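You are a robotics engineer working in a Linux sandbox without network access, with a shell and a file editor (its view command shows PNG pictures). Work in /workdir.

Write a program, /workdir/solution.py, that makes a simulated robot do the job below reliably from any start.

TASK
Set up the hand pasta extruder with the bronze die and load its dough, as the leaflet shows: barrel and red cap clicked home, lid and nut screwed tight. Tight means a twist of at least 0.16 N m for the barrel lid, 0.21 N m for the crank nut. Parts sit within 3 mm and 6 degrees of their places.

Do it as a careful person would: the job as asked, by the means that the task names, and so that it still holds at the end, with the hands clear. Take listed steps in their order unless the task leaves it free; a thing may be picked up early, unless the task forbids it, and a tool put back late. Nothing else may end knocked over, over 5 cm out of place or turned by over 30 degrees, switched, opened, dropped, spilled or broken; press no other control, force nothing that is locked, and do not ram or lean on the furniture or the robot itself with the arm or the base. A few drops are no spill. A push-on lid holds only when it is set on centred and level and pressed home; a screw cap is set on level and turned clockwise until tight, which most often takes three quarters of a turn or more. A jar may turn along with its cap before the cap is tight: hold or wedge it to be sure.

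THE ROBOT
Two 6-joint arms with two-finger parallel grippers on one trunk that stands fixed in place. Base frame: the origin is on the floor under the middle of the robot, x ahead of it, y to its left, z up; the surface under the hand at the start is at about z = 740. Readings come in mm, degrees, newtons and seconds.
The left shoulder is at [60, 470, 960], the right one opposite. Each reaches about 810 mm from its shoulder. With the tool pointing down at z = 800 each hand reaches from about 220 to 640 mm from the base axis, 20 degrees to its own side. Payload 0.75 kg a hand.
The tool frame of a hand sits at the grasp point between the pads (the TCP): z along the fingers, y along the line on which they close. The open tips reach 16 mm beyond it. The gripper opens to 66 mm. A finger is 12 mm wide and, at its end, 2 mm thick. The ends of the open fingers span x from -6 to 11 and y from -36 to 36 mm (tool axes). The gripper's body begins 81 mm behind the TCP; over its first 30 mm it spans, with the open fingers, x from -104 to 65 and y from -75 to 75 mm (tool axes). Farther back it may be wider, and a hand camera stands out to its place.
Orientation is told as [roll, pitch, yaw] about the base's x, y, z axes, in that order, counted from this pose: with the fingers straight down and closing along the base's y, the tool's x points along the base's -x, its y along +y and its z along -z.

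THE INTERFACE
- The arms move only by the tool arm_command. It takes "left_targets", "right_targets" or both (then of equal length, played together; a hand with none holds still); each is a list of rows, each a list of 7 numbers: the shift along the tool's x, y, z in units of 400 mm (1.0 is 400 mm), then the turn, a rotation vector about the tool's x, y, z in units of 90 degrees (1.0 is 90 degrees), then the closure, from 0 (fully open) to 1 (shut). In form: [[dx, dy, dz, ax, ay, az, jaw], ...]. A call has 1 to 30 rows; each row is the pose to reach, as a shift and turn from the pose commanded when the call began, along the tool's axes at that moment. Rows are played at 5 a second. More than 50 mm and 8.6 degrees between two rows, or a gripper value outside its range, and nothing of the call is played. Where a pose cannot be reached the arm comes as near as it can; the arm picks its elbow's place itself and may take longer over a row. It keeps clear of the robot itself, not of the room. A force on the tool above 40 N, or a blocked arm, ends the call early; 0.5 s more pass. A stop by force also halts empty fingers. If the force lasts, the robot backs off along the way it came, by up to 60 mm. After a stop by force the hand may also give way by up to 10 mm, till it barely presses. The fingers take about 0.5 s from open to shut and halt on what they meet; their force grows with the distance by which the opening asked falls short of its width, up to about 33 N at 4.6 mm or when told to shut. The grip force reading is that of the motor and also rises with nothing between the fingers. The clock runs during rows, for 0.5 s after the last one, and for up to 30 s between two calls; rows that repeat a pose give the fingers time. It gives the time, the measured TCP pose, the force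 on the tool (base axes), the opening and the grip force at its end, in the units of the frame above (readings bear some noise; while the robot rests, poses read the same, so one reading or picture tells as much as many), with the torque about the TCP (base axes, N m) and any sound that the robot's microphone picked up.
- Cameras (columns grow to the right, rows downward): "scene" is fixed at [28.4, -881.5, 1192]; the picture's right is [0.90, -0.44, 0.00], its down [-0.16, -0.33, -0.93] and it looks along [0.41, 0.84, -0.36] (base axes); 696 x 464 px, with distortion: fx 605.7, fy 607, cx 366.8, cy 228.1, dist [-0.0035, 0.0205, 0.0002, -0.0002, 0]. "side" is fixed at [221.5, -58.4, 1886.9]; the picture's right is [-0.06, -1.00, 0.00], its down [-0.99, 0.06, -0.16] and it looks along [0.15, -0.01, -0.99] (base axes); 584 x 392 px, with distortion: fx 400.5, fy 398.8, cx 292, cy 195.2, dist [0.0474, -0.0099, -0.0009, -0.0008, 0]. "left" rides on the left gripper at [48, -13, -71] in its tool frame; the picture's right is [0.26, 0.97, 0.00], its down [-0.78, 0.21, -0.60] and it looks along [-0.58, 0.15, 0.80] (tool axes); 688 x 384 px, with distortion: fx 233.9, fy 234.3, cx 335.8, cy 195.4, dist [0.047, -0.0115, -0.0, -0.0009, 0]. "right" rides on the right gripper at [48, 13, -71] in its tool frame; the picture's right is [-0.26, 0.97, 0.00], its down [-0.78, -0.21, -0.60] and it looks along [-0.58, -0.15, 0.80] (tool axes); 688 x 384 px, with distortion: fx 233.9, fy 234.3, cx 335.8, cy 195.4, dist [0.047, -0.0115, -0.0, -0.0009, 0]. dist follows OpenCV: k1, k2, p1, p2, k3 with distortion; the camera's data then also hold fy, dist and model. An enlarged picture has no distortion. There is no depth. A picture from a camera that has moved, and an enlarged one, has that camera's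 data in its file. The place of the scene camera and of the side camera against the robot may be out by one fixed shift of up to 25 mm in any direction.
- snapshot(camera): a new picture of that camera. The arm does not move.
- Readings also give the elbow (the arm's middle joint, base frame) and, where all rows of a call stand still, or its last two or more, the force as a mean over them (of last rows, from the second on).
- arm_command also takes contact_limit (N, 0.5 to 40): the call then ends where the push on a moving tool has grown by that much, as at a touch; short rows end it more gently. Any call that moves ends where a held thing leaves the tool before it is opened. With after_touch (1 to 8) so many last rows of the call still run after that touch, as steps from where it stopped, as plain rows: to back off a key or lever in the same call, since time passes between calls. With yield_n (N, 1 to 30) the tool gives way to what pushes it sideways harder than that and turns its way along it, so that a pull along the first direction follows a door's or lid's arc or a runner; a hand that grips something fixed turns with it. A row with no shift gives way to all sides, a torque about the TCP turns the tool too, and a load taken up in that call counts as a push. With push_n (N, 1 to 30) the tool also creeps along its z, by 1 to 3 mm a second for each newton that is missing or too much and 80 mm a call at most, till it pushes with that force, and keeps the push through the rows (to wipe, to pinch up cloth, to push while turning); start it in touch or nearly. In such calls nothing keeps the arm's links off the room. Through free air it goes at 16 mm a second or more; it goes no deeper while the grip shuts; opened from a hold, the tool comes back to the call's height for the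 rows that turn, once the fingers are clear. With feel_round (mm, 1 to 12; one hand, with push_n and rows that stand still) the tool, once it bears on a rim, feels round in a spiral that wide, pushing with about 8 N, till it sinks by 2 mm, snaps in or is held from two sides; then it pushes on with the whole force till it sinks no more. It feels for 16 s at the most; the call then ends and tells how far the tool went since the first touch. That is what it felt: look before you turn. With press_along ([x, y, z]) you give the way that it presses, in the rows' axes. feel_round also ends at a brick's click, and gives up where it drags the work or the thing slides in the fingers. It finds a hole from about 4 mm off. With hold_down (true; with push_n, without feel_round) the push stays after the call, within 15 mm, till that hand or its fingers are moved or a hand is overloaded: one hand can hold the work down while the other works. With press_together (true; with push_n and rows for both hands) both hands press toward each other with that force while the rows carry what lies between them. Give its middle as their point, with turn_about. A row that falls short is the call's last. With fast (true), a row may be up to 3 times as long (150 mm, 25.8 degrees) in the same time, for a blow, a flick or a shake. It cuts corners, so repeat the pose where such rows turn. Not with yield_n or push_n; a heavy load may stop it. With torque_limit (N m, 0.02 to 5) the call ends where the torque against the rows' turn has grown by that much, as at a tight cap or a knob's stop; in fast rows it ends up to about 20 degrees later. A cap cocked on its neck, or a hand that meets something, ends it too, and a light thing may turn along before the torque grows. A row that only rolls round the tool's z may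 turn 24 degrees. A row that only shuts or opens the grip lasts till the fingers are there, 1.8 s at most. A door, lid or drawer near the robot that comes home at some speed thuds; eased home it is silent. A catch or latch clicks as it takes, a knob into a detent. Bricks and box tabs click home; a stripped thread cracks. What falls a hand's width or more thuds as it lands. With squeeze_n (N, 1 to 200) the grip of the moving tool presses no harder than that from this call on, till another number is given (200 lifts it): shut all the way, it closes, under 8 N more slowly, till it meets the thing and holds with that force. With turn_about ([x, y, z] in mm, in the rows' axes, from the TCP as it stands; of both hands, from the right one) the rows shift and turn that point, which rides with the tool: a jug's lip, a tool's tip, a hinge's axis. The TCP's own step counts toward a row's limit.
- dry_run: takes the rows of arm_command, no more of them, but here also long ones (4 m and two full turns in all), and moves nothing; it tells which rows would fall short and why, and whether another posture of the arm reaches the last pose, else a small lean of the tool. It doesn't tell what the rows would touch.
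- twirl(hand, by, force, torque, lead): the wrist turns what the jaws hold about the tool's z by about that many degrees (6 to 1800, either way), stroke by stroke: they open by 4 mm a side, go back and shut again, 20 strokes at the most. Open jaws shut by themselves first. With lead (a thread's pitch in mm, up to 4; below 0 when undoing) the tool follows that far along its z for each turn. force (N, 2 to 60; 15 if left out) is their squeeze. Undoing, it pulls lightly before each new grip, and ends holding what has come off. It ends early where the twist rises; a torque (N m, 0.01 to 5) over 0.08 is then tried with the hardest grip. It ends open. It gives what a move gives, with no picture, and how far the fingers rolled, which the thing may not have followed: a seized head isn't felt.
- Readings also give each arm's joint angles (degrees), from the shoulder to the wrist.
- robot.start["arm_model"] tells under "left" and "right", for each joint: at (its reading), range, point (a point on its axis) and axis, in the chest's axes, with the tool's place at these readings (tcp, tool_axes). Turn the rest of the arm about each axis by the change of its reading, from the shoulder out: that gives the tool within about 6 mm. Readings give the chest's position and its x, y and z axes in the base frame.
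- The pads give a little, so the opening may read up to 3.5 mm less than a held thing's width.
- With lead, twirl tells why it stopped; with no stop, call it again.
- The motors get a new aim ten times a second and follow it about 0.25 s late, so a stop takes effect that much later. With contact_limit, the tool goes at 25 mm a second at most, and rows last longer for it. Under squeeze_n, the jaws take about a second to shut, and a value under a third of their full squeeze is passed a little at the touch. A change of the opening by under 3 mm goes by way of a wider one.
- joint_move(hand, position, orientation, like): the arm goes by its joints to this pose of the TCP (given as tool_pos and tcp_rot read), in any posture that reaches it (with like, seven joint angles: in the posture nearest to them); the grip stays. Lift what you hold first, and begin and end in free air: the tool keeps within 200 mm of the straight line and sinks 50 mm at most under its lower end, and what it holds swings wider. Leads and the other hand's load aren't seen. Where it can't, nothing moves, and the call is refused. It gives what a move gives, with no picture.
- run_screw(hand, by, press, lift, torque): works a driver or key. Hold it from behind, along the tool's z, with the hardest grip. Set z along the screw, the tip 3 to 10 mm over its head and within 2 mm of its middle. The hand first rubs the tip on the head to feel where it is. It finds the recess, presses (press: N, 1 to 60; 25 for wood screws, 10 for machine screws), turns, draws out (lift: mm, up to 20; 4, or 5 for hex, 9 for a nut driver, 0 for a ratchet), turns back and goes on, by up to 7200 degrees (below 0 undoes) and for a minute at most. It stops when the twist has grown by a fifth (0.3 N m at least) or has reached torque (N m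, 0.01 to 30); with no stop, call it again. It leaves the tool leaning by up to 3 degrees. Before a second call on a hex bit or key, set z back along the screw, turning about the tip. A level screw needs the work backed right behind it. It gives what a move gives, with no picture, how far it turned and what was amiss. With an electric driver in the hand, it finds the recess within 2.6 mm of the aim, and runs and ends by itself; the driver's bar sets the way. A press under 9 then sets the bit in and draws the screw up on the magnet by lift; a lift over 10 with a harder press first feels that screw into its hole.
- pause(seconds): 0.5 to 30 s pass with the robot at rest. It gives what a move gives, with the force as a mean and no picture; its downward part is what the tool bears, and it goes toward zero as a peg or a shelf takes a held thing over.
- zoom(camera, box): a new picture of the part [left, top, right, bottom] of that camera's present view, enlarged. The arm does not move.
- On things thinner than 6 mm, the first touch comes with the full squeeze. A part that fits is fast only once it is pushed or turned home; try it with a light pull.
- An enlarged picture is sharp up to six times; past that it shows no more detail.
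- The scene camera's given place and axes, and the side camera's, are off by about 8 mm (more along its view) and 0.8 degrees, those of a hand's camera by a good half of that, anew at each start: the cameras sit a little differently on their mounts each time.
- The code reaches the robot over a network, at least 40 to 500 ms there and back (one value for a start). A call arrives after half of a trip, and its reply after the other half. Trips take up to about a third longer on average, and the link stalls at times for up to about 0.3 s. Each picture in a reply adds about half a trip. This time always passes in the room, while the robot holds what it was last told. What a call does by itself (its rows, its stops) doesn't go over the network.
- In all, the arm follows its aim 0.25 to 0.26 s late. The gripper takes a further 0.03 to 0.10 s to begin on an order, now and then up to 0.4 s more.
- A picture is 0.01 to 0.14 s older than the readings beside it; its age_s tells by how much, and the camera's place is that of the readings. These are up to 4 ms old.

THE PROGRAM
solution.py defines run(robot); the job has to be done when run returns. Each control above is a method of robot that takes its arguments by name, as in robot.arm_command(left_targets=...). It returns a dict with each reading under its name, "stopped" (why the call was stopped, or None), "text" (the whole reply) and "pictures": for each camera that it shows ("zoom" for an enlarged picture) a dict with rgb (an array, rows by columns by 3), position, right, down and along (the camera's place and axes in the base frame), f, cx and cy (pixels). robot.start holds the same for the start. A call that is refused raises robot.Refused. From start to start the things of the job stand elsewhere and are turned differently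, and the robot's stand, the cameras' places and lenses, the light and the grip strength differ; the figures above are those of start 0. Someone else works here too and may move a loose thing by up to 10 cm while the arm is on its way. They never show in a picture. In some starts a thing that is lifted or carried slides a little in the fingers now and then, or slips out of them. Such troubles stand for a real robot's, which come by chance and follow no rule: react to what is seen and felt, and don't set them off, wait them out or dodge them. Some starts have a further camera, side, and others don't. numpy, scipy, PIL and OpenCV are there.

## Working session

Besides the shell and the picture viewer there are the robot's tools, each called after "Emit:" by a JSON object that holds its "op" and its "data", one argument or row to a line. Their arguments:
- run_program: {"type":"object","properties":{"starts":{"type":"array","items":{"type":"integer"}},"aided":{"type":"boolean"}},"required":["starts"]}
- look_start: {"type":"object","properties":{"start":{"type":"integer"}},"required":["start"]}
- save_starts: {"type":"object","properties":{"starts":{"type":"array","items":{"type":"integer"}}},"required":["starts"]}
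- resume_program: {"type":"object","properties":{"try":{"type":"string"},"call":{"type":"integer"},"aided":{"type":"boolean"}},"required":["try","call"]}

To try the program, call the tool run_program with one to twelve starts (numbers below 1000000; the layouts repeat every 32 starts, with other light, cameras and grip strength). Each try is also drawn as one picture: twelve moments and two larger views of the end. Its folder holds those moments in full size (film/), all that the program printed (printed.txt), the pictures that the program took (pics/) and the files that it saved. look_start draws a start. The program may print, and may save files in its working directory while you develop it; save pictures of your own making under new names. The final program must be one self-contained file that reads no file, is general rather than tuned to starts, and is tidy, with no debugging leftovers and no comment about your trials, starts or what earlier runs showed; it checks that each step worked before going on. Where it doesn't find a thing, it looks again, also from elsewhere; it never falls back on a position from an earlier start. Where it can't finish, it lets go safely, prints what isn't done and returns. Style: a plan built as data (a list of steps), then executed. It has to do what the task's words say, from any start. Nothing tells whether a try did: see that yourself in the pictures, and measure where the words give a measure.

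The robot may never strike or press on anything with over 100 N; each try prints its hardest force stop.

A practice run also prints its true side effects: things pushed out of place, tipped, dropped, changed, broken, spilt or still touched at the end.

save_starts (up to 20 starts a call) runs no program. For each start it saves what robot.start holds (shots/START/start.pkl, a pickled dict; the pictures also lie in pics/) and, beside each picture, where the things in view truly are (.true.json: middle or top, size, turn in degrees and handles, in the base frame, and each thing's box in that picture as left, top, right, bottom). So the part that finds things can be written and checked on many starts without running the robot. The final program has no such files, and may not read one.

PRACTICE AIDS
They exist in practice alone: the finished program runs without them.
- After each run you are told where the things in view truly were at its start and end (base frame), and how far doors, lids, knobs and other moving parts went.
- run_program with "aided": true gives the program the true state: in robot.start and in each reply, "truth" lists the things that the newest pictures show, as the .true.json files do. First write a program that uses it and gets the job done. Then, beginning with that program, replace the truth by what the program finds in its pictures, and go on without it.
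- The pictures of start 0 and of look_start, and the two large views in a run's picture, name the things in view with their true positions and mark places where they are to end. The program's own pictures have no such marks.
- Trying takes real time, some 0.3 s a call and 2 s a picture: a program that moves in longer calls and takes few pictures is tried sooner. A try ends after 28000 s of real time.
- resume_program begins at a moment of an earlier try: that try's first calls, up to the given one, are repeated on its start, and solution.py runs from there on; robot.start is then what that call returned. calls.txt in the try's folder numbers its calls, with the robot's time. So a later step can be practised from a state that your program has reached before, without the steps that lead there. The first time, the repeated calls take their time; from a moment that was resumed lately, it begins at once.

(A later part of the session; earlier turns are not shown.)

```bash
cd /workdir && cat src/30_vision.py src/50_parts.py; cat dev/base.py tools/lib.py
```

```text
# ---------------------------------------------------------------- fitting models to pictures

class Body:
    """Something with a pose: a part, a finger or a camera. It may ride on another body."""

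    def __init__(self, shape, pose, rides=None, name=""):
        self.shape, self.rides, self.name = shape, rides, name
        self.pose = pose

    @property
    def pose(self):
        return self.rides.pose @ self.local if self.rides else self.local

    @pose.setter
    def pose(self, pose):
        self.local = inv(self.rides.pose) @ pose if self.rides else pose

    @property
    def middle(self):
        return carry(self.pose, self.shape.middle)

    def distance(self, points):
        return self.shape.distance(carry(inv(self.pose), points))

    def ride(self, other):
        pose = self.pose
        self.rides = other
        self.pose = pose

    def chain(self):
        return [self] + (self.rides.chain() if self.rides else [])


class View:
    """An undistorted picture, the camera that took it and the bodies that may hide others in it."""

    def __init__(self, picture, camera, screens=()):
        self.rgb, self.camera, self.screens = picture["rgb"], camera, list(screens)
        self.f, self.centre = picture["f"], np.array([picture["cx"], picture["cy"]])
        self.size = np.array(self.rgb.shape[1::-1])
        self.blurs = {}

    @property
    def eye(self):
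        return self.camera.pose[:3, 3]

    def tones(self, blur):
        """The picture on a near-logarithmic scale, with its colours stressed."""
        if blur not in self.blurs:
            tones = np.log(cv2.GaussianBlur(self.rgb.astype(np.float32), (0, 0), blur) + 25)
            grey = tones.mean(2, keepdims=True)
            self.blurs[blur] = grey + 2 * (tones - grey)
        return self.blurs[blur]

    def grain(self):
        """For each of eight directions and each pixel: how much more of an edge faces that way than round about."""
        dx, dy = (cv2.Sobel(self.tones(0.8), -1, k, 1 - k) / 8 for k in (1, 0))
        xx, xy, yy = (dx * dx).sum(2), (dx * dy).sum(2), (dy * dy).sum(2)
        layers = []
        for twice in np.radians(np.arange(0, 360, 45), dtype=np.float32):
            facing = ((xx - yy) * np.cos(twice) + 2 * xy * np.sin(twice)) / (xx + yy + 0.06 ** 2)
            facing = cv2.dilate(np.maximum(facing, 0) ** 2, None)
            layers.append(np.int8(100 * facing - 70 * cv2.blur(facing, (21, 21))))
        return np.array(layers)

    def project(self, points):
        """Pixels and depths of points."""
        local = carry(inv(self.camera.pose), points)
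        depth = np.maximum(local[..., 2], 1e-3)
        return self.centre + self.f * local[..., :2] / depth[..., None], depth

    def rays(self, pixels):
        flat = (np.asarray(pixels, float) - self.centre) / self.f
        return unit(np.concatenate([flat, np.ones_like(flat[..., :1])], -1)) @ self.camera.pose[:3, :3].T

    def shows(self, pixels, border=2):
        return ((pixels >= border) & (pixels <= self.size - 1 - border)).all(-1)


def screened(points, eye, screens):
    """Which points lie behind one of the screens, as seen from the eye."""
    hidden = np.zeros(len(points), bool)
    rays = unit(points - eye)
    for screen in screens:
        away = screen.middle - eye
        near = ~hidden & (away @ away - (rays @ away) ** 2 < (screen.shape.radius + 2) ** 2)
        if near.any():
            back = inv(screen.pose)
            hidden[near] = screen.shape.hidden(carry(back, points[near]), carry(back, eye), 0.4)
    return hidden


def sample(image, pixels):
    """An image's values at an (n, m, 2) array of pixels."""
    return cv2.remap(image, pixels.astype(np.float32), None, cv2.INTER_LINEAR, borderMode=cv2.BORDER_REPLICATE)


class Outline:
    """The edges of one body that one view should show."""

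    def __init__(self, view, body, most=260):
        self.view, self.body = view, body
        eye = carry(inv(body.pose), view.eye)
        rows = body.shape.edges(eye)
        rows = rows[norm(np.cross(rows[:, 1], unit(eye - rows[:, 0])), axis=1) > 0.2]
        total = len(rows)
        rows = rows[view.shows(view.project(carry(body.pose, rows[:, 0]))[0])]
        share = len(rows) / max(total, 1)
        rows = rows[np.linspace(0, len(rows) - 1, min(len(rows), most)).astype(int)]
        rows = rows[~body.shape.hidden(rows[:, 0], eye, -0.15)]
        others = [screen for screen in view.screens if screen is not body]
        self.rows = rows[~screened(carry(body.pose, rows[:, 0]), view.eye, others)]
        self.share = share * len(self.rows) / max(len(rows), 1)

    def project(self):
        pose = self.body.pose
        self.points = carry(pose, self.rows[:, 0])
        self.pixels, self.depth = self.view.project(self.points)
        self.along = unit(self.view.project(self.points + 0.05 * self.rows[:, 1] @ pose[:3, :3].T)[0] - self.pixels)
        self.across = self.along[:, ::-1] * [1, -1]
        self.scale = self.view.f / np.median(self.depth)

    def search(self, reach):
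        """Looks across each edge, up to `reach` mm away, for steps in the picture."""
        self.project()
        span = max(reach * self.scale, 2.5)
        stride = max(span / 16, 0.5)
        blur = 0.8 if stride < 1.2 else 1.6 if stride < 2.5 else 3.0
        offsets = np.arange(-np.ceil(span / stride) - 2, np.ceil(span / stride) + 3) * stride
        grid = self.pixels[:, None] + offsets[:, None] * self.across[:, None]
        tones = sum(sample(self.view.tones(blur), grid + 1.5 * blur * k * self.along[:, None]) for k in (-1, 0, 1))
        slope = norm(tones[:, 2:] - tones[:, :-2], axis=2) * blur / (6 * stride)
        before, here, after = slope[:, :-2], slope[:, 1:-1], slope[:, 2:]
        peak = (here >= before) & (here > after)
        fraction = 0.5 * (before - after) / np.minimum(before - 2 * here + after, -1e-9)
        self.found = (offsets[2:-2] + stride * fraction * peak) + (self.pixels * self.across).sum(1)[:, None]
        self.strength = peak * here ** 2 / (here ** 2 + 0.025 ** 2) * np.sqrt(here / (here.max(1, keepdims=True) + 1e-9))
        self.normal = self.across

    def misfit(self, spread):
        """For each edge point: how far off the picture's edge lies, in pixels, and how much that counts."""
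        self.project()
        off = self.found - (self.pixels * self.normal).sum(1)[:, None]
        weights = self.strength * np.exp(-0.5 * (off / max(spread * self.scale, 0.8)) ** 2)
        total = weights.sum(1)
        return (weights * off).sum(1) / (total + 1e-9), total / (total + 0.15)

    def slopes(self, about):
        """How the edges move across themselves in the picture as the body is nudged about a point."""
        axes = self.view.camera.pose[:3, :3]
        inward = -((self.pixels - self.view.centre) * self.normal).sum(1)
        push = np.c_[self.view.f * self.normal, inward] / self.depth[:, None] @ axes.T
        return np.c_[push, np.radians(np.cross(self.points - about, push))]

    def support(self, spread=0.4):
        """The share of the edges that the picture confirms."""
        if len(self.rows) < 4:
            return 0.0
        self.search(3 * spread)
        off = self.found - (self.pixels * self.normal).sum(1)[:, None]
        return float((self.strength * (np.abs(off) < max(1.5 * spread * self.scale, 1.2))).max(1).mean())


def confirmed(views, bodies, enough=0.01):
    """The share of the bodies' edges that the views confirm. It counts for less if not `enough` of them is in view."""
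    lines = [Outline(view, body) for view in views for body in bodies]
    return sum(line.support() * line.share for line in lines) / max(sum(line.share for line in lines), enough)


def loose(across, up=None, tip=0.01, spin=0.01):
    """The covariance of a pose that may be off by so many mm and degrees."""
    return np.diag(np.square([across, across, across if up is None else up, tip, tip, spin], dtype=float))


def fit(pairs, free, reaches=(6, 3, 1.5, 0.8), most=260):
    """Moves the free bodies until their models' edges lie on those in the pictures.

    `pairs` lists (view, body); `free` maps each body or camera that may move to the covariance of
    its present pose. Returns the covariance of each new pose.
    """
    bodies = list(free)
    slots = {body: slice(6 * k, 6 * k + 6) for k, body in enumerate(bodies)}
    starts = {body: body.local for body in bodies}
    prior = np.zeros((6 * len(bodies),) * 2)
    for body in bodies:
        prior[slots[body], slots[body]] = inv(free[body])
    matrix = prior
    for reach in reaches:
        outlines = [line for line in (Outline(view, body, most) for view, body in pairs) if len(line.rows) > 3]
        for line in outlines:
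            line.search(reach)
        for spread in reach * np.array([0.55, 0.45, 0.35, 0.25]):
            matrix = prior.copy()
            pull = prior @ np.concatenate([gap(b.pose, b.pose @ inv(b.local) @ starts[b]) for b in bodies])
            for line in outlines:
                off, weight = line.misfit(spread)
                rows = np.zeros((len(off), len(prior)))
                for sign, chain in ((1, line.body.chain()), (-1, line.view.camera.chain())):
                    for body in chain:
                        if body in slots:
                            rows[:, slots[body]] += sign * line.slopes(body.pose[:3, 3])
                noise = np.hypot(0.4, max(0.12, 0.5 * spread) * line.scale)
                weight = weight * min(1, 40 / len(off)) / noise ** 2
                matrix += rows.T @ (rows * weight[:, None])
                pull += rows.T @ (off * weight)
            step = np.linalg.solve(matrix, pull)
            for body in bodies:
                body.pose = nudged(body.pose, step[slots[body]])
    spread = inv(matrix)
    return {body: spread[slots[body], slots[body]] for body in bodies}
# ---------------------------------------------------------------- the parts

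TILTS = np.arange(-150, 151, 5.0)
ALL_ROUND = np.arange(0, 360, 7.5)


class Grip:
    """A place at which a part is held: tool poses in the part's frame, by tilt and heading.

    The fingertips reach `past` mm beyond the place, but stay above the height `low`. The open fingers
    have `play` on either side; with `aside`, one of them stands that much farther off, with `roll`, higher.
    """

    def __init__(self, place, width, headings=ALL_ROUND, past=7, low=-99, squeeze=200, cost=0, play=6, aside=0, roll=0):
        self.place, self.width, self.squeeze, self.cost = np.array(place, float), width, squeeze, cost
        self.opening = min(width + 2 * play + abs(aside), 66.0)
        self.poses = pointing(place, np.array(headings, float), TILTS[:, None], roll) @ shift(-2, aside / 2, past - 16)
        lowest = carry(self.poses, [(-4, 0, 16), (8, 0, 16)])[..., 2].min(-1)
        self.poses[..., 2, 3] += np.maximum(low - lowest, 0)


class Kind:
    """A sort of thing. `period` is the turn about its axis after which it fits the same; 0 if it is round."""

    def __init__(self, colour, solids, period, *grips):
        self.colour, self.shape, self.period, self.grips = colour, Shape(*solids), period, grips
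        cells = self.shape.skin // np.clip(self.shape.radius / 6, 7, 14)
        self.probes = self.shape.skin[np.unique(cells, axis=0, return_index=True)[1]]
        self.centre = self.shape.skin.mean(0)

    def twins(self, pose):
        """All poses that fit like this one."""
        return pose @ turn("z", np.arange(0, 360, self.period or 5))

    def rests(self):
        """The poses in which it stays on a level surface, found by letting it topple; upright comes first."""
        corners = self.shape.skin[ConvexHull(self.shape.skin).vertices] - self.centre
        random, poses = np.random.default_rng(0), [np.eye(4)]
        for down in ((0, -1, 0), (0, 1, 0), (-1, 0, 0), (1, 0, 0), (0.6, 0, 1), (0.02, 0, 1))[0 if self.period else 3:]:
            for size in np.geomspace(0.04, 0.002, 300):
                tries = unit(np.r_[[down], down + size * random.normal(size=(30, 3))])
                down = tries[(tries @ corners.T).max(1).argmin()]
            if all(-down @ pose[2, :3] < 0.95 for pose in poses):
                poses.append(self.lowered(aligning(down, -UP)))
        return poses

    def lowered(self, pose):
        return shift(z=-carry(pose, self.shape.skin)[:, 2].min()) @ pose

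    def centred(self, pose):
        return shift(*-carry(pose, self.shape.middle)[:2]) @ pose


def peg(r, low, high, bevel, at=np.eye(4)):
    return Lathe([(0, low), (r, low), (r, high - bevel), (r - bevel, high), (0, high)], at)


def tube(inner, outer, low, high, at=np.eye(4)):
    return Lathe([(inner, low), (outer, low), (outer, high), (inner, high)], at)


RAILS = 14.6    # the height at which the pan slides in
POST = shift(0, 87.9)
HOPPER = shift(64)
HANDLE = shift(85.8)
DIE = Lathe([(0, 0), (23.8, 0), (24.4, 0.6), (24.4, 7.4), (6.4, 7.8), (6.4, 20.7), (5.3, 21.8), (0, 21.8)])
BOW = [(6.6, 0, 2.1), (24.2, -30, 2.1), (103.7, -30, 2.1), (131, 0, 2.1)]

KINDS = {
    "stand": Kind("slate", [
        rounded_box((-80, 100), (-100, 112), (2.7, 14.6), 4.5),
        rounded_box((58, 91.6), (-19.9, 19.9), (9, 91.1), 3.9),
        Lathe([(20.6, 65.7), (33.9, 65.7), (33.9, 91), (26.7, 91), (25.5, 90.4), (25.5, 69.4), (20.6, 69.4)]),
        box((29, 60), (-14.9, 14.9), (69.9, 88.6)),
        Lathe([(0, 14.6), (7.9, 14.6), (7.9, 52.2), (4, 52.2), (4, 82.3), (3, 83.3), (0, 83.3)], POST),
        box((-71.4, 49.7), (52, 57.8), (14.6, 19.1)),
        box((-71.4, 49.7), (-57.8, -52), (14.6, 19.1))], 360),
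    "pan": Kind("plain", [
        Lathe([(0, 0), *arc(3.9, 4.3, 4.3, -90, 0), (8.2, 20), (7, 20), *arc(5, 3.5, 2, 0, -90), (0, 1.5)],
              half=(41.8, 56.7))], 180,
        *[Grip((0, y, 12), 2, (0, 180), low=5) for y in (-64, 64)],
        *[Grip((x, y, 12), 2, (90, 270), low=5) for x in (-49, 49) for y in (-40, 40)]),
    "wire arm": Kind("plain", [
        tube(4.3, 8.9, 0.4, 19.7), peg(7.4, 0.2, 23.8, 2, shift(134.6)),
        *[rod(a, b, 2.3) for a, b in zip(BOW, BOW[1:])], unseen(rod(BOW[0], BOW[-1], 0.5))], 360,
        Grip((0, 0, 10), 17.8, past=6, low=3)),
    "die": Kind("bronze", [DIE], 0, Grip((0, 0, 16), 12.8, past=5, low=10, play=4),
                Grip((0, 0, 4), 49, past=6, cost=6)),
    "steel die": Kind("plain", [DIE], 0),
    "cap": Kind("red", [Lathe([(0, 10.8), (4.2, 10.8), (4.2, 0.4), (8.4, 0.4), (8.4, 14.1), (6.4, 16.1), (0, 16.1)])], 0,
                Grip((0, 0, 9), 17, past=6, low=3), Grip((0, 0, 7.5), 17, past=2, cost=6)),
    "barrel": Kind("pale", [
        Lathe([(20.2, 0), (24, 0), (24.9, 0.9), (24.9, 15.2), (31.1, 15.2), (31.1, 20.3), (25, 20.3), (25, 150),
               (20.2, 150)]),
        Lathe([(0, 27), (20.8, 27), (20.8, 105), (17.3, 105), (17.3, 30), (0, 30)], HOPPER),
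        Hull([(x, y, z) for y in (-12.3, 12.3) for x, z in ((22, 22.8), (47, 22.8), (22, 60.6), (47, 86.2))])], 360,
        Grip((0, 0, 130), 50, past=10, play=8), Grip((0, 0, 88), 50, past=9, play=5, cost=1.5)),
    "funnel": Kind("pale", [
        Lathe([(21.6, 0.4), (24.6, 0.4), (24.6, 8), (29.6, 36), (26.4, 36), (17.4, 8), (21.6, 8)], crease=60)], 0,
        Grip((0, 0, 34), 57, past=10), Grip((0, 0, 4), 49.5, past=4, cost=6)),
    "auger": Kind("plain", [
        tube(0, 7, 0, 155.1), box((-4.7, 4.7), (-4.7, 4.7), (155.1, 175.6)), peg(2.7, 175.6, 188.8, 1),
        Flight(19.2, 4.3, 125.8, 24, 0, 2), box((-18, 18), (-2, 2), (0, 4)), box((-2, 2), (-18, 18), (0, 4))], 90,
        Grip((0, 0, 148), 14)),
    "lid": Kind("pale", [
        Lathe([(26, 0.5), (29.5, 0.5), (29.5, 17.6), (11.9, 17.8), (11.9, 29.7), (7.7, 29.7), (7.7, 13), (26, 13)])], 0,
        Grip((0, 0, 10), 59, past=8, low=3)),
    "crank": Kind("plain", [
        tube(0, 10.9, 0, 21.6), box((8, 95.2), (-6.4, 6.4), (16, 21.7)),
        Lathe([(0, 21.7), (9.4, 21.7), (10.9, 23.7), (10.9, 61.7), (6.9, 65.7), (0, 65.7)], HANDLE)], 360,
        Grip((85.8, 0, 42), 21.8)),
    "nut": Kind("black", [
        Lathe([(0, 13), (3.3, 13), (3.3, 0.4), (14.1, 0.4), (14.1, 13.4), (11, 18), (0, 18)], crease=30)], 0,
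        Grip((0, 0, 8), 28, past=9, low=2.5), Grip((0, 0, 7), 28, past=4, cost=6)),
    "ball": Kind("yellow", [Lathe([(0, 0), *arc(0, 15.3, 15.5, -75, 75, 11), (0, 30.6)])], 0,
                 Grip((0, 0, 15), 31, past=4, squeeze=8, play=4),
                 *[Grip((0, 0, 17), 31, past=6, squeeze=8, play=4, aside=aside, cost=4) for aside in (-26, 26)],
                 *[Grip((0, 0, 16), 31, past=5, squeeze=8, play=4, roll=roll, cost=4) for roll in (-24, 24)]),
    "pusher": Kind("pale", [
        Lathe([(0, 0), (14.6, 0), (16.1, 1.5), (16.1, 5.6), (0, 5.6)]), tube(0, 16.1, 40.5, 44.7),
        box((-15.5, 15.5), (-1.5, 1.5), (5.6, 40.5)), box((-1.5, 1.5), (-15.5, 15.5), (5.6, 40.5)),
        box((-6, 6), (-8, 8), (44.7, 54)), tube(14.4, 20.7, -5.9, 5.9, shift(z=72) @ turn("y", 90))], 180,
        Grip((0, 0, 88), 12, (90, 270), past=10), Grip((0, 0, 72), 41.4, (0, 180), cost=1)),
    "board": Kind("floury", [box((-55, 55), (-35, 35), (0, 8))], 180),
    "block": Kind("beech", [box((-85, 85), (-38, 38), (0, 20))], 180),
    "leaflet": Kind("pale", [
        Hull([(x, y, z) for y in (-210, 210) for x, z in ((0, 0), (137, 265), (140, 263), (4, 0))], 6)], 360),
    "wall": Kind("plain", [Hull(list(itertools.product((-700, 700), (0, 100), (0, 900))), 200)], 360),
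}
KINDS["ball"].rests = KINDS["pan"].rests = [np.eye(4)]
LOOSE = ["pan", "die", "first ball", "second ball", "cap", "board", "block", "steel die", "wire arm", "funnel", "nut",
         "pusher", "barrel", "lid", "crank", "auger"]


class Part(Body):
    """A thing on the table; its name ends with that of its kind."""

    def __init__(self, name, pose):
        self.kind = KINDS.get(name) or KINDS[name.split()[-1]]
        self.home = pose
        super().__init__(self.kind.shape, pose, name=name)

    @property
    def points(self):
        return carry(self.pose, self.kind.probes)
# development harness: log, checkpoints, overlays
import pickle, time, os, sys, traceback, re
cv2.setNumThreads(1)
np.set_printoptions(suppress=True, linewidth=220, precision=1)
class Dev: robot=None; n=0; pic=0
_print=print
def print(s): log('PRINT',s[:150]); s.startswith('Not done') or _print(s[:150])
def log(*a):
    r=Dev.robot
    with open('log.txt','a') as f: _print(f'{r.count:4d} {r.clock:6.1f} {time.process_time():5.1f}',*[f'{x:.2f}' if isinstance(x,float) else x for x in a],file=f)
class Proxy:
    def __init__(s,robot): s._r=robot; s.start=robot.start; s.Refused=robot.Refused; s.count=0; s.clock=0.; s.truth={}; s.note(robot.start); Dev.robot=s
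    def note(s,r):
        for t in r.get('truth') or []:
            n=t['name']
            if n=='firm dough ball':
                b=[k for k in(n,n+'2') if k in s.truth]; d=[norm(np.subtract(s.truth[k]['centre'],t['centre'])) for k in b]
                n=n if not b else n+'2' if len(b)==1 and d[0]>10 else b[int(np.argmin(d))]
            s.truth[n]=t
    def __getattr__(s,name):
        def f(**kw):
            s.count+=1; r=getattr(s._r,name)(**kw); s.clock=r.get('clock',s.clock); s.note(r); s.last=r
            if 'left_gripper_width' in r and name!='zoom':
                with open('trace.txt','a') as f: _print(s.count,name,[k[0]+str(len(v)) if 'targets' in k else f'{k}={v}' for k,v in kw.items() if k not in('position','orientation','like')],*[f"{h[0]} {r[h+'_gripper_width']} {r[h+'_grasp_force']}N {r[h+'_contact_force']}" for h in('left','right')],'<'.join(f.name for f in traceback.extract_stack()[-3:-9:-1]),file=f)
            x=[l for l in r['text'].splitlines() if not re.match(r'(left_|right_|chest|clock|truth)',l) and l.strip()]
            k=re.sub(r'[-\d.]+','',' '.join(x))
            if name not in('zoom','snapshot') and (r.get('stopped') or k not in TEXTS or re.search('sound|hear|click|thud|crack',k)): TEXTS.add(k); log('TEXT',name,' | '.join(x)[:400])
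            return r
        return f
TEXTS=set()
TN={'small floured pan':'pan','swing wire arm':'wire arm','bronze rigatoni die':'die','hopper funnel':'funnel','feed auger':'auger','extruder crank':'crank','firm dough ball':'ball','firm dough ball2':'ball','loop pusher':'pusher','post cap':'cap','extruder barrel':'barrel','barrel lid':'lid','crank nut':'nut','steel spaghetti die':'steel die','extruder stand':'stand','dough board':'board','drying block':'block'}
def true(name):
    t=[t for k,t in Dev.robot.truth.items() if TN.get(k)==name]
    return ' '.join(f"TRUE{x['centre']} yaw {x['yaw']} tilt {x['tilt']} z {x['foot_top_z']}" for x in t)
def truepose(t):
    n=TN[t['name']]; s=KINDS[n].shape; R=turn('z',t['yaw']+(90 if n=='stand' else 0))
    if n=='crank' and t['tilt']>45: R=R@turn('x',90)
    T=shift(*t['centre'])@R@shift(*-s.middle)
    T[2,3]=max(740,t['foot_top_z'][0])+(11 if n=='crank' else 0)
    return T
def overlay(view,bodies,k=1,most=900):
    im=cv2.resize(np.ascontiguousarray(view.rgb[:,:,::-1]),None,fx=k,fy=k,interpolation=cv2.INTER_CUBIC)
    for i,b in enumerate(bodies):
        o=Outline(view,b,most)
        if len(o.rows)<1: continue
        o.project()
        for p in (o.pixels+.5)*k-.5: cv2.circle(im,tuple(int(x) for x in np.round(p*16)),14,[(0,255,0),(255,0,255),(0,255,255),(255,255,0),(0,0,255)][i%5],-1,cv2.LINE_AA,4)
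    return im
def show(tag,views,bodies):
    Dev.pic+=1; os.makedirs('o',exist_ok=True)
    cv2.imwrite(f'o/{Dev.robot.count:04d}_{tag.replace(" ","")}.jpg',np.hstack([overlay(v,bodies)[:382,:688] for v in views]),[1,88])
    record('views',(tag,Dev.robot.count,[{**viewdata(v),'rgb':cv2.imencode('.jpg',v.rgb,[1,97,cv2.IMWRITE_JPEG_SAMPLING_FACTOR,cv2.IMWRITE_JPEG_SAMPLING_FACTOR_444])[1]} for v in views],[freeze(b) for b in bodies],[freeze(b) for b in views[0].screens if isinstance(b,Part)]))
def record(name,x):
    with open(name+'.pkl','ab') as f: pickle.dump(x,f)
def freeze(b): return dict(name=b.name,kind=[k for k,v in KINDS.items() if v is b.kind][0],pose=b.pose,rides=b.rides and b.rides.name,extra={k:v for k,v in vars(b).items() if k not in('name','kind','shape','local','rides','grip')})
def save(cell,tag):
    os.makedirs('ck',exist_ok=True)
    st=dict(start={**cell.robot.start,'pictures':{h:{**cell.robot.start['pictures'][h],'rgb':np.zeros((384,688,0))} for h in('left','right')}},count=cell.robot.count,truth=cell.robot.truth,things=[freeze(b) for b in cell.things],cell={k:v for k,v in vars(cell).items() if k not in('robot','things','hands','missing','views')},
      hands=[({k:getattr(h,k) for k in('aim','jaw','trim','trim_doubt','joints','width')},vars(h.linkage),h.held and (h.held.name,h.held.kind.grips.index(h.grip))) for h in cell.hands])
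    pickle.dump(st,open(f'ck/{cell.robot.count}.pkl','wb')); log('CHECKPOINT',tag)
def load(robot,path):
    st=pickle.load(open(path,'rb')); now=robot.start; robot.start=st['start']; robot.count=st['count']; robot.truth={**st['truth'],**robot.truth}
    cell=Cell(robot); vars(cell).update(st['cell'])
    for t in st['things']: p=Part({'ball':'first ball','ball2':'second ball'}.get(t['name'],t['name']),t['pose']); vars(p).update(t['extra']); cell.things.append(p)
    for h,(a,l,held) in zip(cell.hands,st['hands']):
        vars(h).update(a); vars(h.linkage).update(l); h.update()
        if held: h.held=cell[held[0]]; h.grip=h.held.kind.grips[held[1]]; h.held.ride(h.tool)
        if now and 'left_tool_pos' in now: h.read(now)
    for t in st['things']:
        if t['rides'] and cell[t['rides']]: cell[t['name']].ride(cell[t['rides']])
    return cell
def from_truth(cell):
    T=cell.robot.truth; C=cell['stand'].pose@inv(truepose(T['extruder stand'])); cell.floor=TABLE
    for k,t in T.items():
        if k in TN and k!='extruder stand': n=TN[k]; cell.things.append(Part(n if n!='ball' else 'second ball' if cell['first ball'] else 'first ball',C@truepose(t)))
    cell.things.append(Part('leaflet',cell['stand'].pose@shift(225)))
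    cell.things.append(Part('wall',cell['stand'].pose@shift(0,690)))
def viewdata(v): return dict(rgb=v.rgb,f=v.f,cx=v.centre[0],cy=v.centre[1],pose=v.camera.pose,robot=[([PALM,FOREARM,UPPER_ARM,*FINGERS].index(b.shape),b.pose) for b in v.screens if not isinstance(b,Part)])
job=run
def mishap(cell,t):
    cell.robot.zoom(camera='scene',box=[0,0,696,464]); tb=traceback.extract_tb(t.__traceback__)
    log('TROUBLE',t,'@','>'.join(f.name for f in tb[1:]),*[f'{h.side} w{h.width} '+(true(h.held.name.replace('first ','').replace('second ','')) if h.held else '') for h in cell.hands if h.grip])
def run(robot):
    robot=Proxy(robot)
    try: experiment(robot)
    except Exception: log(traceback.format_exc()); print(traceback.format_exc().splitlines()[-1])
def brief(*names):
    T={TN.get(k):t for k,t in Dev.robot.truth.items()}
    return ' '.join(f"{n}{[int(x) for x in T[n]['centre']]} y{T[n]['yaw']:.0f} t{T[n]['tilt']}" for n in names if n in T)
import glob,sys,pickle,json,time,os
sys.path.insert(0,'/workdir/tools')
for _f in sorted(glob.glob('/workdir/src/[0-9][0-9]_*.py')):
    exec(compile(open(_f).read(),_f,'exec'))
from mont import mont
from plot import plot
np.set_printoptions(suppress=True,linewidth=220,precision=2)
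def campose(p):
    T=np.eye(4); R=np.c_[p['right'],p['down'],p['along']]; u,_,v=np.linalg.svd(R); T[:3,:3]=u@v; T[:3,3]=p['position']; return T
def overlay(view,bodies,k=1,crop=None,most=900,col=None):
    im=cv2.resize(np.ascontiguousarray(view.rgb[:,:,::-1]),None,fx=k,fy=k,interpolation=cv2.INTER_CUBIC); allp=[]
    for i,b in enumerate(bodies):
        o=Outline(view,b,most)
        if len(o.rows)<1: continue
        o.project(); allp.append(o.pixels)
        for p in (o.pixels+.5)*k-.5: cv2.circle(im,tuple(int(x) for x in np.round(p*16)),16,col or [(0,255,0),(255,0,255),(0,255,255),(255,255,0),(0,0,255)][i%5],-1,cv2.LINE_AA,4)
    if crop and allp:
        p=allp[0]*k; c=(p.min(0)+p.max(0))/2; r=np.ptp(p,axis=0).max()/2*1.12+4; s=crop/(2*r)
        im=cv2.warpAffine(im,np.array([[s,0,crop/2-s*c[0]],[0,s,crop/2-s*c[1]]]),(crop,crop),flags=cv2.INTER_AREA)
    return im
TN={'small floured pan':'pan','swing wire arm':'wire arm','bronze rigatoni die':'die','hopper funnel':'funnel','feed auger':'auger','extruder crank':'crank','firm dough ball':'ball','loop pusher':'pusher','post cap':'cap','extruder barrel':'barrel','barrel lid':'lid','crank nut':'nut','steel spaghetti die':'steel die','extruder stand':'stand','dough board':'board','drying block':'block'}
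def undist(p):
    K=np.array([[p['f'],0,p['cx']],[0,p['fy'],p['cy']],[0,0,1]]); K2=K.copy(); K2[1,1]=p['f']
    return dict(p,rgb=cv2.undistort(p['rgb'],K,np.array(p['dist']),None,K2))
class Still:
    def __init__(s,n): s.start=pickle.load(open(f'/workdir/shots/{n}/start.pkl','rb'))
    def zoom(s,camera,box): return {'pictures':{'zoom':undist(s.start['pictures'][camera])}}
def loadpic(f):
    p=json.load(open(f[:-4]+'.json')); p['rgb']=cv2.imread(f)[:,:,::-1].copy(); return p
def records(f):
    out=[]
    for g in sorted(glob.glob(f)):
        with open(g,'rb') as h:
            while True:
                try: out.append(pickle.load(h))
                except EOFError: break
    return out
def thaw(r):
    tag,n,V,B,S=r; P={t['name']:Part({'ball2':'second ball'}.get(t['name'],t['name']),t['pose']) for t in S+B}
    views=[View({**v,'rgb':cv2.imdecode(v['rgb'],1)},Body(None,v['pose']),[Body([PALM,FOREARM,UPPER_ARM,*FINGERS][i],p) for i,p in v['robot']]+list(P.values())) for v in V]
    return views,[P[t['name']] for t in B]
def log(*a): print(*[f'{x:.2f}' if isinstance(x,float) else x for x in a])
def show(*a): pass
def record(*a): pass
```

```bash
cd /workdir && cat tools/f tools/sm tools/ov.py tools/dryall; cat tools/dry.py; cat dev/e9.py | head -40; tools/f 050_14 "click the barrel" "set the funnel" | head -60
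```

```text
#!/bin/bash
# f RUN_K FROM TO: log between two steps
awk "/STEP $2/{p=1} /STEP $3/{p=0} p" /workdir/runs/${1/_/_start}/log.txt | grep -vE "guess|  check |measure|close in|CHECKP" | sed 's/  */ /g; s/[a-z]* joints allow[^]]*\]//; s/__call__>//; s/\.0\b//g; s/^ //' | cut -d' ' -f1,4- | cut -c1-170
#!/usr/bin/env python3
# sm RUN: time per step and troubles
import sys,glob,re,collections
for d in sorted(glob.glob(f'/workdir/runs/{sys.argv[1].replace("_","_start")}'+('' if '_' in sys.argv[1] else '_*')),key=lambda d:int(d.split('start')[1])):
    out=[]; t0=0; tr=[]; name='x y'
    for l in open(d+'/log.txt'):
        w=l.split()
        if ' STEP ' in l: t0=float(w[1]); name=' '.join(w[4:]); tr=[]
        if ' TROUBLE ' in l: tr.append(re.sub(r'stopped in row \d+ |; the comm.*|the |\(the read.*','',l.split('TROUBLE ')[1].split(' @')[0])[:48]+'@'+l.split(' @ ')[1].split()[0].replace('__call__>','').replace('>follow>send','').split('>',1)[-1][-26:])
        if ' CHECKPOINT ' in l:
            dt=float(w[1])-t0; n=re.sub(r'the |and ','',name).split()
            if tr or dt>120: out.append(f"{n[0][:5]}-{n[-1 if len(n)<2 else 1][:6]} {dt:.0f}"+(' ['+'; '.join(f'{k}'+(f' x{v}' if v>1 else '') for k,v in collections.Counter(tr).items())+']' if tr else ''))
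    print(d.split('/')[-1],w[1],'cpu',w[2],'|',', '.join(out))
import sys,glob,cv2,numpy as np
# ov.py run cols scale pattern...  -> view/a.png (splits multi-view overlays into tiles)
run,cols,sc=sys.argv[1],int(sys.argv[2]),float(sys.argv[3]); T=[]
for p in sys.argv[4:]:
    for f in sorted(glob.glob(f'/workdir/runs/{run}*/o/*{p}*.jpg' if '_' not in run else f'/workdir/runs/{run.replace("_","_start")}/o/*{p}*.jpg')):
        im=cv2.imread(f); n=max(1,round(im.shape[1]/688)); w=im.shape[1]//n
        for k in range(n):
            t=cv2.resize(im[:,k*w:(k+1)*w],(int(688*sc),int(382*sc)),interpolation=cv2.INTER_AREA); cv2.putText(t,f.split('/')[-1][:-4],(3,12),0,.4,(0,0,255)); T.append(t)
while len(T)%cols: T.append(T[0]*0)
cv2.imwrite('/workdir/view/a.png',np.vstack([np.hstack(T[i:i+cols]) for i in range(0,len(T),cols)]))
#!/bin/bash
export OMP_NUM_THREADS=1 OPENBLAS_NUM_THREADS=1; cd /workdir
printf '%s\n' "$@" | xargs -P2 -n1 python3 tools/dry.py 2>&1 | sed 's/there is no way to grip/NOGRIP/g; s/bring_out[a-z_]*/OUT/' | sort -V
# kinematic stub: python3 tools/dry.py [-v] layouts...
exec(open('/workdir/tools/lib.py').read())
import traceback,re
np.set_printoptions(precision=1)
VERB='-v' in sys.argv; LOG=[]
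def log(*a):
    s=' '.join(f'{x:.1f}' if isinstance(x,float) else str(x) for x in a); LOG.append(s)
    if VERB and not any(k in s for k in('close in','peck','  down','VERIFY','stroke','set down','press')): print(s)
def brief(*a): return ''
true=brief
def truth(s):
    T=[]
    for f in sorted(glob.glob(f'/workdir/shots/{s}/pics/*.true.json')):
        d=json.load(open(f))
        for t in d if isinstance(d,list) else d['things']:
            if not any(u['name']==t['name'] and u['centre']==t['centre'] for u in T if 'centre' in u) and 'centre' in t: T.append(t)
    return T
def truepose(t):
    n=TN[t['name']]; sh=KINDS[n].shape; R=turn('z',t['yaw']+(90 if n=='stand' else 0))
    if n=='barrel' and t['tilt']>80: R=R@turn('y',6)
    if n in('crank','barrel') and t['tilt']>45: R=R@turn('x',t['tilt'])
    P=shift(*t['centre'])@R@shift(*-sh.middle)
    if n!='barrel' or t['tilt']<45: P[2,3]=max(740,t['foot_top_z'][0])+(11 if n=='crank' else 0)
    return P
def things_of(s):
    out=[]
    for t in truth(s):
        if t['name'] in TN:
            n=TN[t['name']]; out.append(Part(n if n!='ball' else 'second ball' if any(p.name=='first ball' for p in out) else 'first ball',truepose(t)))
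    get={p.name:p for p in out}
    if 'stand' not in get: get['stand']=Part('stand',shift(165,115)@shift(*get['steel die'].pose[:3,3])); out.append(get['stand'])
    x,y,a={1:(325,5,2),10:(260,-76,5),11:(272,122,-2),12:(337,27,0),13:(308,-91,1),18:(306,68,-6),4:(307,-31,-6),6:(299,-38,-1),7:(316,-33,-2)}.get(s,(315,0,0))
    return out+[Part('leaflet',get['stand'].pose@shift(x,y)@turn('z',a)@shift(-96.5)),Part('wall',get['stand'].pose@shift(0,690))]
PLAN0=list(PLAN)
class S: rows=0; hits=[]
def _follow(self,path,wrench=None,**o):
    path=np.array(path); assert np.isfinite(path).all(); S.rows+=len(path)+6
    for t in self.cell.but(self.held)+self.other.bodies:
        r=self.room(path[::2],[t],self.width,TABLE*(t.name=='wall')).min()
        if r<-1.5 and sys._getframe(3).f_code.co_name!='lead': S.hits.append(f'{self.side}/{t.name or "platform"} {r:.0f} in {sys._getframe(3).f_code.co_name}'); log('HIT',S.hits[-1])
    self.joints=path[-1]; self.update(); return np.zeros(6)
def _wait(self,rows,**o):
    self.width=self.width if self.held and self.jaw==1 else 66*(1-self.jaw); S.rows+=rows+3; self.update()
def grasp(hand,part): hand.jaw=1; hand.width=hand.grip.width-1; hand.update(); S.rows+=8
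def _plumb(cell,views):
    S.n+=1; cell['barrel'].local=shift(z=77)@turn('x',S.n==1 and 1.5 or 0)@turn('z',-90)
    return cell["nut"].middle[:2] - cell["stand"].pose[:2, 3]
def _swing(cell,part,knob):
    poses = part.pose @ turn("z", np.arange(-30, 30, 1.0))
    points = carry(poses[::5], [knob.place + 24 * UP, knob.place * [1, 1, 0], (0, 0, 0)]).reshape(-1, 3)
    look_with_both(cell, points, 260, 55, [part])
    if part.name=='wire arm' and not S.w: S.w=1; part.local=part.local@turn('z',8)
    return bearing((inv(cell["stand"].pose) @ part.pose)[:, 0])
def stub():
    Hand.follow=_follow; Hand.wait=_wait; Hand.sync=lambda s:None; Hand.zoom=lambda s,*a:type('V',(),{'camera':None})()
    Screw.tighten=ScrewNut.tighten=lambda s,a,b:s.sink(999)
    g=globals(); g['sight']=lambda *a:True; g['measure']=lambda *a:1.0; g['match']=g['sight']; g['Outline']=lambda *a:type('O',(),{'support':lambda s,x:0})(); g['measure_plumb']=_plumb; g['sight_swing']=_swing
def offline(s):
    cell=Cell(Still(s)); cell.floor=TABLE; cell.things=things_of(s); r=np.random.default_rng(s+int(os.environ.get('SEED',0))*100)
    for h in cell.hands:
        h.linkage.errors=r.normal(size=18)*[2,2,2,.2,.2,.2,4,4,4,.2,.2,.2,0,.4,.4,2,2,3]; h.joints=h.linkage.joints(pointing(own_side(h,PARKING),0,10)); h.update()
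    return cell
def play(s,cell=None):
    cell=cell or offline(s); S.rows=S.n=S.w=0; t0=time.process_time(); out=[]
    PLAN[:]=__import__("copy").deepcopy(PLAN0)
    for text,step in PLAN:
        if step in (survey,get_bearings): continue
        LOG.clear(); S.hits=[]; cell.heard='snap'; log('STEP',text); t1=time.process_time(); tag=(getattr(step,'names',0) or [text.replace(' ','_')])[0].replace(' ','')
        if hasattr(step,'names') and not cell[step.names[0]]: out.append(tag+':unseen'); continue
        try: step(cell); e=''
        except Trouble as x:
            e=' FAIL '+str(x)
            if VERB: print(traceback.format_exc()[-700:])
            if '-x' in sys.argv: return cell
            for h in cell.hands:
                if h.held: h.held.ride(None)
                h.held=None; h.joints=h.linkage.joints(pointing(own_side(h,PARKING),0,10)); h.update()
            if hasattr(step,'names'): step.part.ride(step.base); step.part.local=getattr(step,'rest',step.seat)
            elif hasattr(step,'sink'): step.sink(9999)
        n=sum(l.startswith('take') for l in LOG); dt=time.process_time()-t1
        c=[float(re.search(r' (inf|[\d.]+)',l)[1]) for l in LOG if l.startswith('fetch')]; e+=''.join(' piv'+l.split()[1] for l in LOG if l.startswith('  pivot')); n+=tag.startswith('bring')*(n>0)
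        if e or n>1 or S.hits or dt>12 or c and c[-1]>9: out.append(f"{tag}:"+(f'{n}x' if n>1 else '')+(f' c{c[-1]:.0f}' if c and c[-1]>9 else '')+(f' {dt:.0f}s' if dt>12 else '')+e+(' HIT '+','.join(sorted(set(S.hits))[:2]) if S.hits else ''))
    print(f"L{s} ring{cell['stand'].pose[:2,3].round().astype(int)} {S.rows/5:.0f}s cpu{time.process_time()-t0:.0f} |",' | '.join(out),flush=True)
    return cell
if __name__=='__main__':
    stub()
    for a in sys.argv[1:]:
        if a.isdigit(): cell=play(int(a))
def experiment(robot):
    n=int(os.getcwd().split('start')[-1].split('_')[0])
    names={0:('cap','lid'),2:('nut','die'),5:('funnel','pusher'),3:('die','cap'),7:('wire arm','nut'),8:('crank','auger')}.get(n%32)
    if not names: return job(robot)
    cell=Cell(robot); get_bearings(cell); survey(cell); save(cell,'survey')
    for name in names:
        part=cell[name]
        def upset(cell):
            # bring it lying, then overturned
            rests=sorted(part.kind.rests,key=lean)
            for rest in (rests[1],rests[-2 if name=='die' and n%32==3 else -1])[:1+(lean(rests[-1])>100)]:
                for _ in range(3):
                    if part in cell.missing: find_again(cell,part); log('FOUND',name,lean(part.pose),part.middle,brief(name))
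                    if lean(part.pose)>lean(rest)-10: break
                    taking=efforts(cell,part,part.pose,LIFT)
                    c,move,pose=min([(m[0],m,p) for p in free_places(cell,part,rest=rest) for m in [cheapest(taking,efforts(cell,part,p,LIFT,True))]],key=first)
                    log('UPSET',name,lean(rest),c)
                    if np.isinf(c): return
                    if take(move[1],part,*move[2:],LIFT[-1]):
                        set_down(move[1],best_twin(move[1],pose,LIFT)); break
        def right(cell):
            if part in cell.missing: find_again(cell,part); log('FOUND',name,lean(part.pose),part.middle,brief(name))
            goal=free_places(cell,part,[part])[0]
            hand=fetch(cell,part,goal,LIFT); set_down(hand,best_twin(hand,goal,LIFT)); sight(hand,part,at_rest(part)); print('RIGHTED '+brief(name))
        for step in (upset,right):
            log('STEP',name,step.__name__); t=carry_out(cell,step); save(cell,name)
            if t: print(f'{name} {step.__name__}: {t}')
    stand_back(cell)
216 STEP click the barrel into the ring
216 fetch barrel 1.94 
218 sight barrel [ 0.8 0.6 0.8 0.2 -0.1 0.1] 0.86 1 1
218 take barrel right tilt 40.00 moved [ 0.5 0.2 0.8 0.2 -0.1 0.1]
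222 sight barrel [-2.9 -1.5 -0.7 -1. 0.6 -0.6] 0.38 1 1
225 sight barrel [ 0.7 3.7 -4.7 -0.9 -0.8 -2.3] 0.41 15 2
226 TROUBLE the barrel has slipped @ offer>fetch>take>check_hold right w49.3 TRUE[639, -330, 834] yaw -44 tilt 4 z [755, 913]
230 sight barrel [ 1.3 -4.3 -1.7 -3.3 0.9 -4.9] 0.35 1 1
232 sight barrel [ 25.9 14.2 3.3 6.3 -10.8 -3.3] 0.36 15 2
234 set down [11.9 12.1 25.8 2.2 -1.8 0.4]
236 fetch barrel 0.94 
240 sight barrel [-2.1 0.7 4.8 -0.1 -0.2 1.1] 0.17 1 1
253 sight barrel [ 5. -0.4 -1.6 -0.9 -11.6 0.4] 0.66 1 1
257 sight barrel [ 0.3 -0.5 -0.7 1.7 -1.3 0.7] 0.64 2 2
257 fetch barrel 7.28 
259 sight barrel [-0.8 0.7 2.3 2. 0.9 0.4] 0.72 1 1
259 take barrel left tilt 80.00 moved [-0.2 0.3 -0.2 2. 0.9 0.4]
266 sight barrel [ 0.8 0.4 -1.5 -1.3 -0.4 -0.7] 0.76 1 1
268 sight barrel [ 1. -0. -1.1 9. -4.7 1.5] 0.68 15 2
271 sight barrel [ 2.5 -0.1 -0.7 -0.1 -1. 1.9] 0.93 1 1
276 peck 14 7.61 [ 1.3 0.2 0. -0.3 -0.4 0.2] offset [0. 0.]
283 down [-0.1 0. 5.7 0.1 0.6 -0.3]
284 TEXT arm_command  | heard: snap
284 press 12 [ 0.3 0.3 -0.7 0.1 0.2 -0.1]
289 VERIFY barrel [ 0.1 -0.1 -0.2 -0.5 0.5 -0.6] 0.27 0.86 barrel[471, 24, 893] y-90 t1
```

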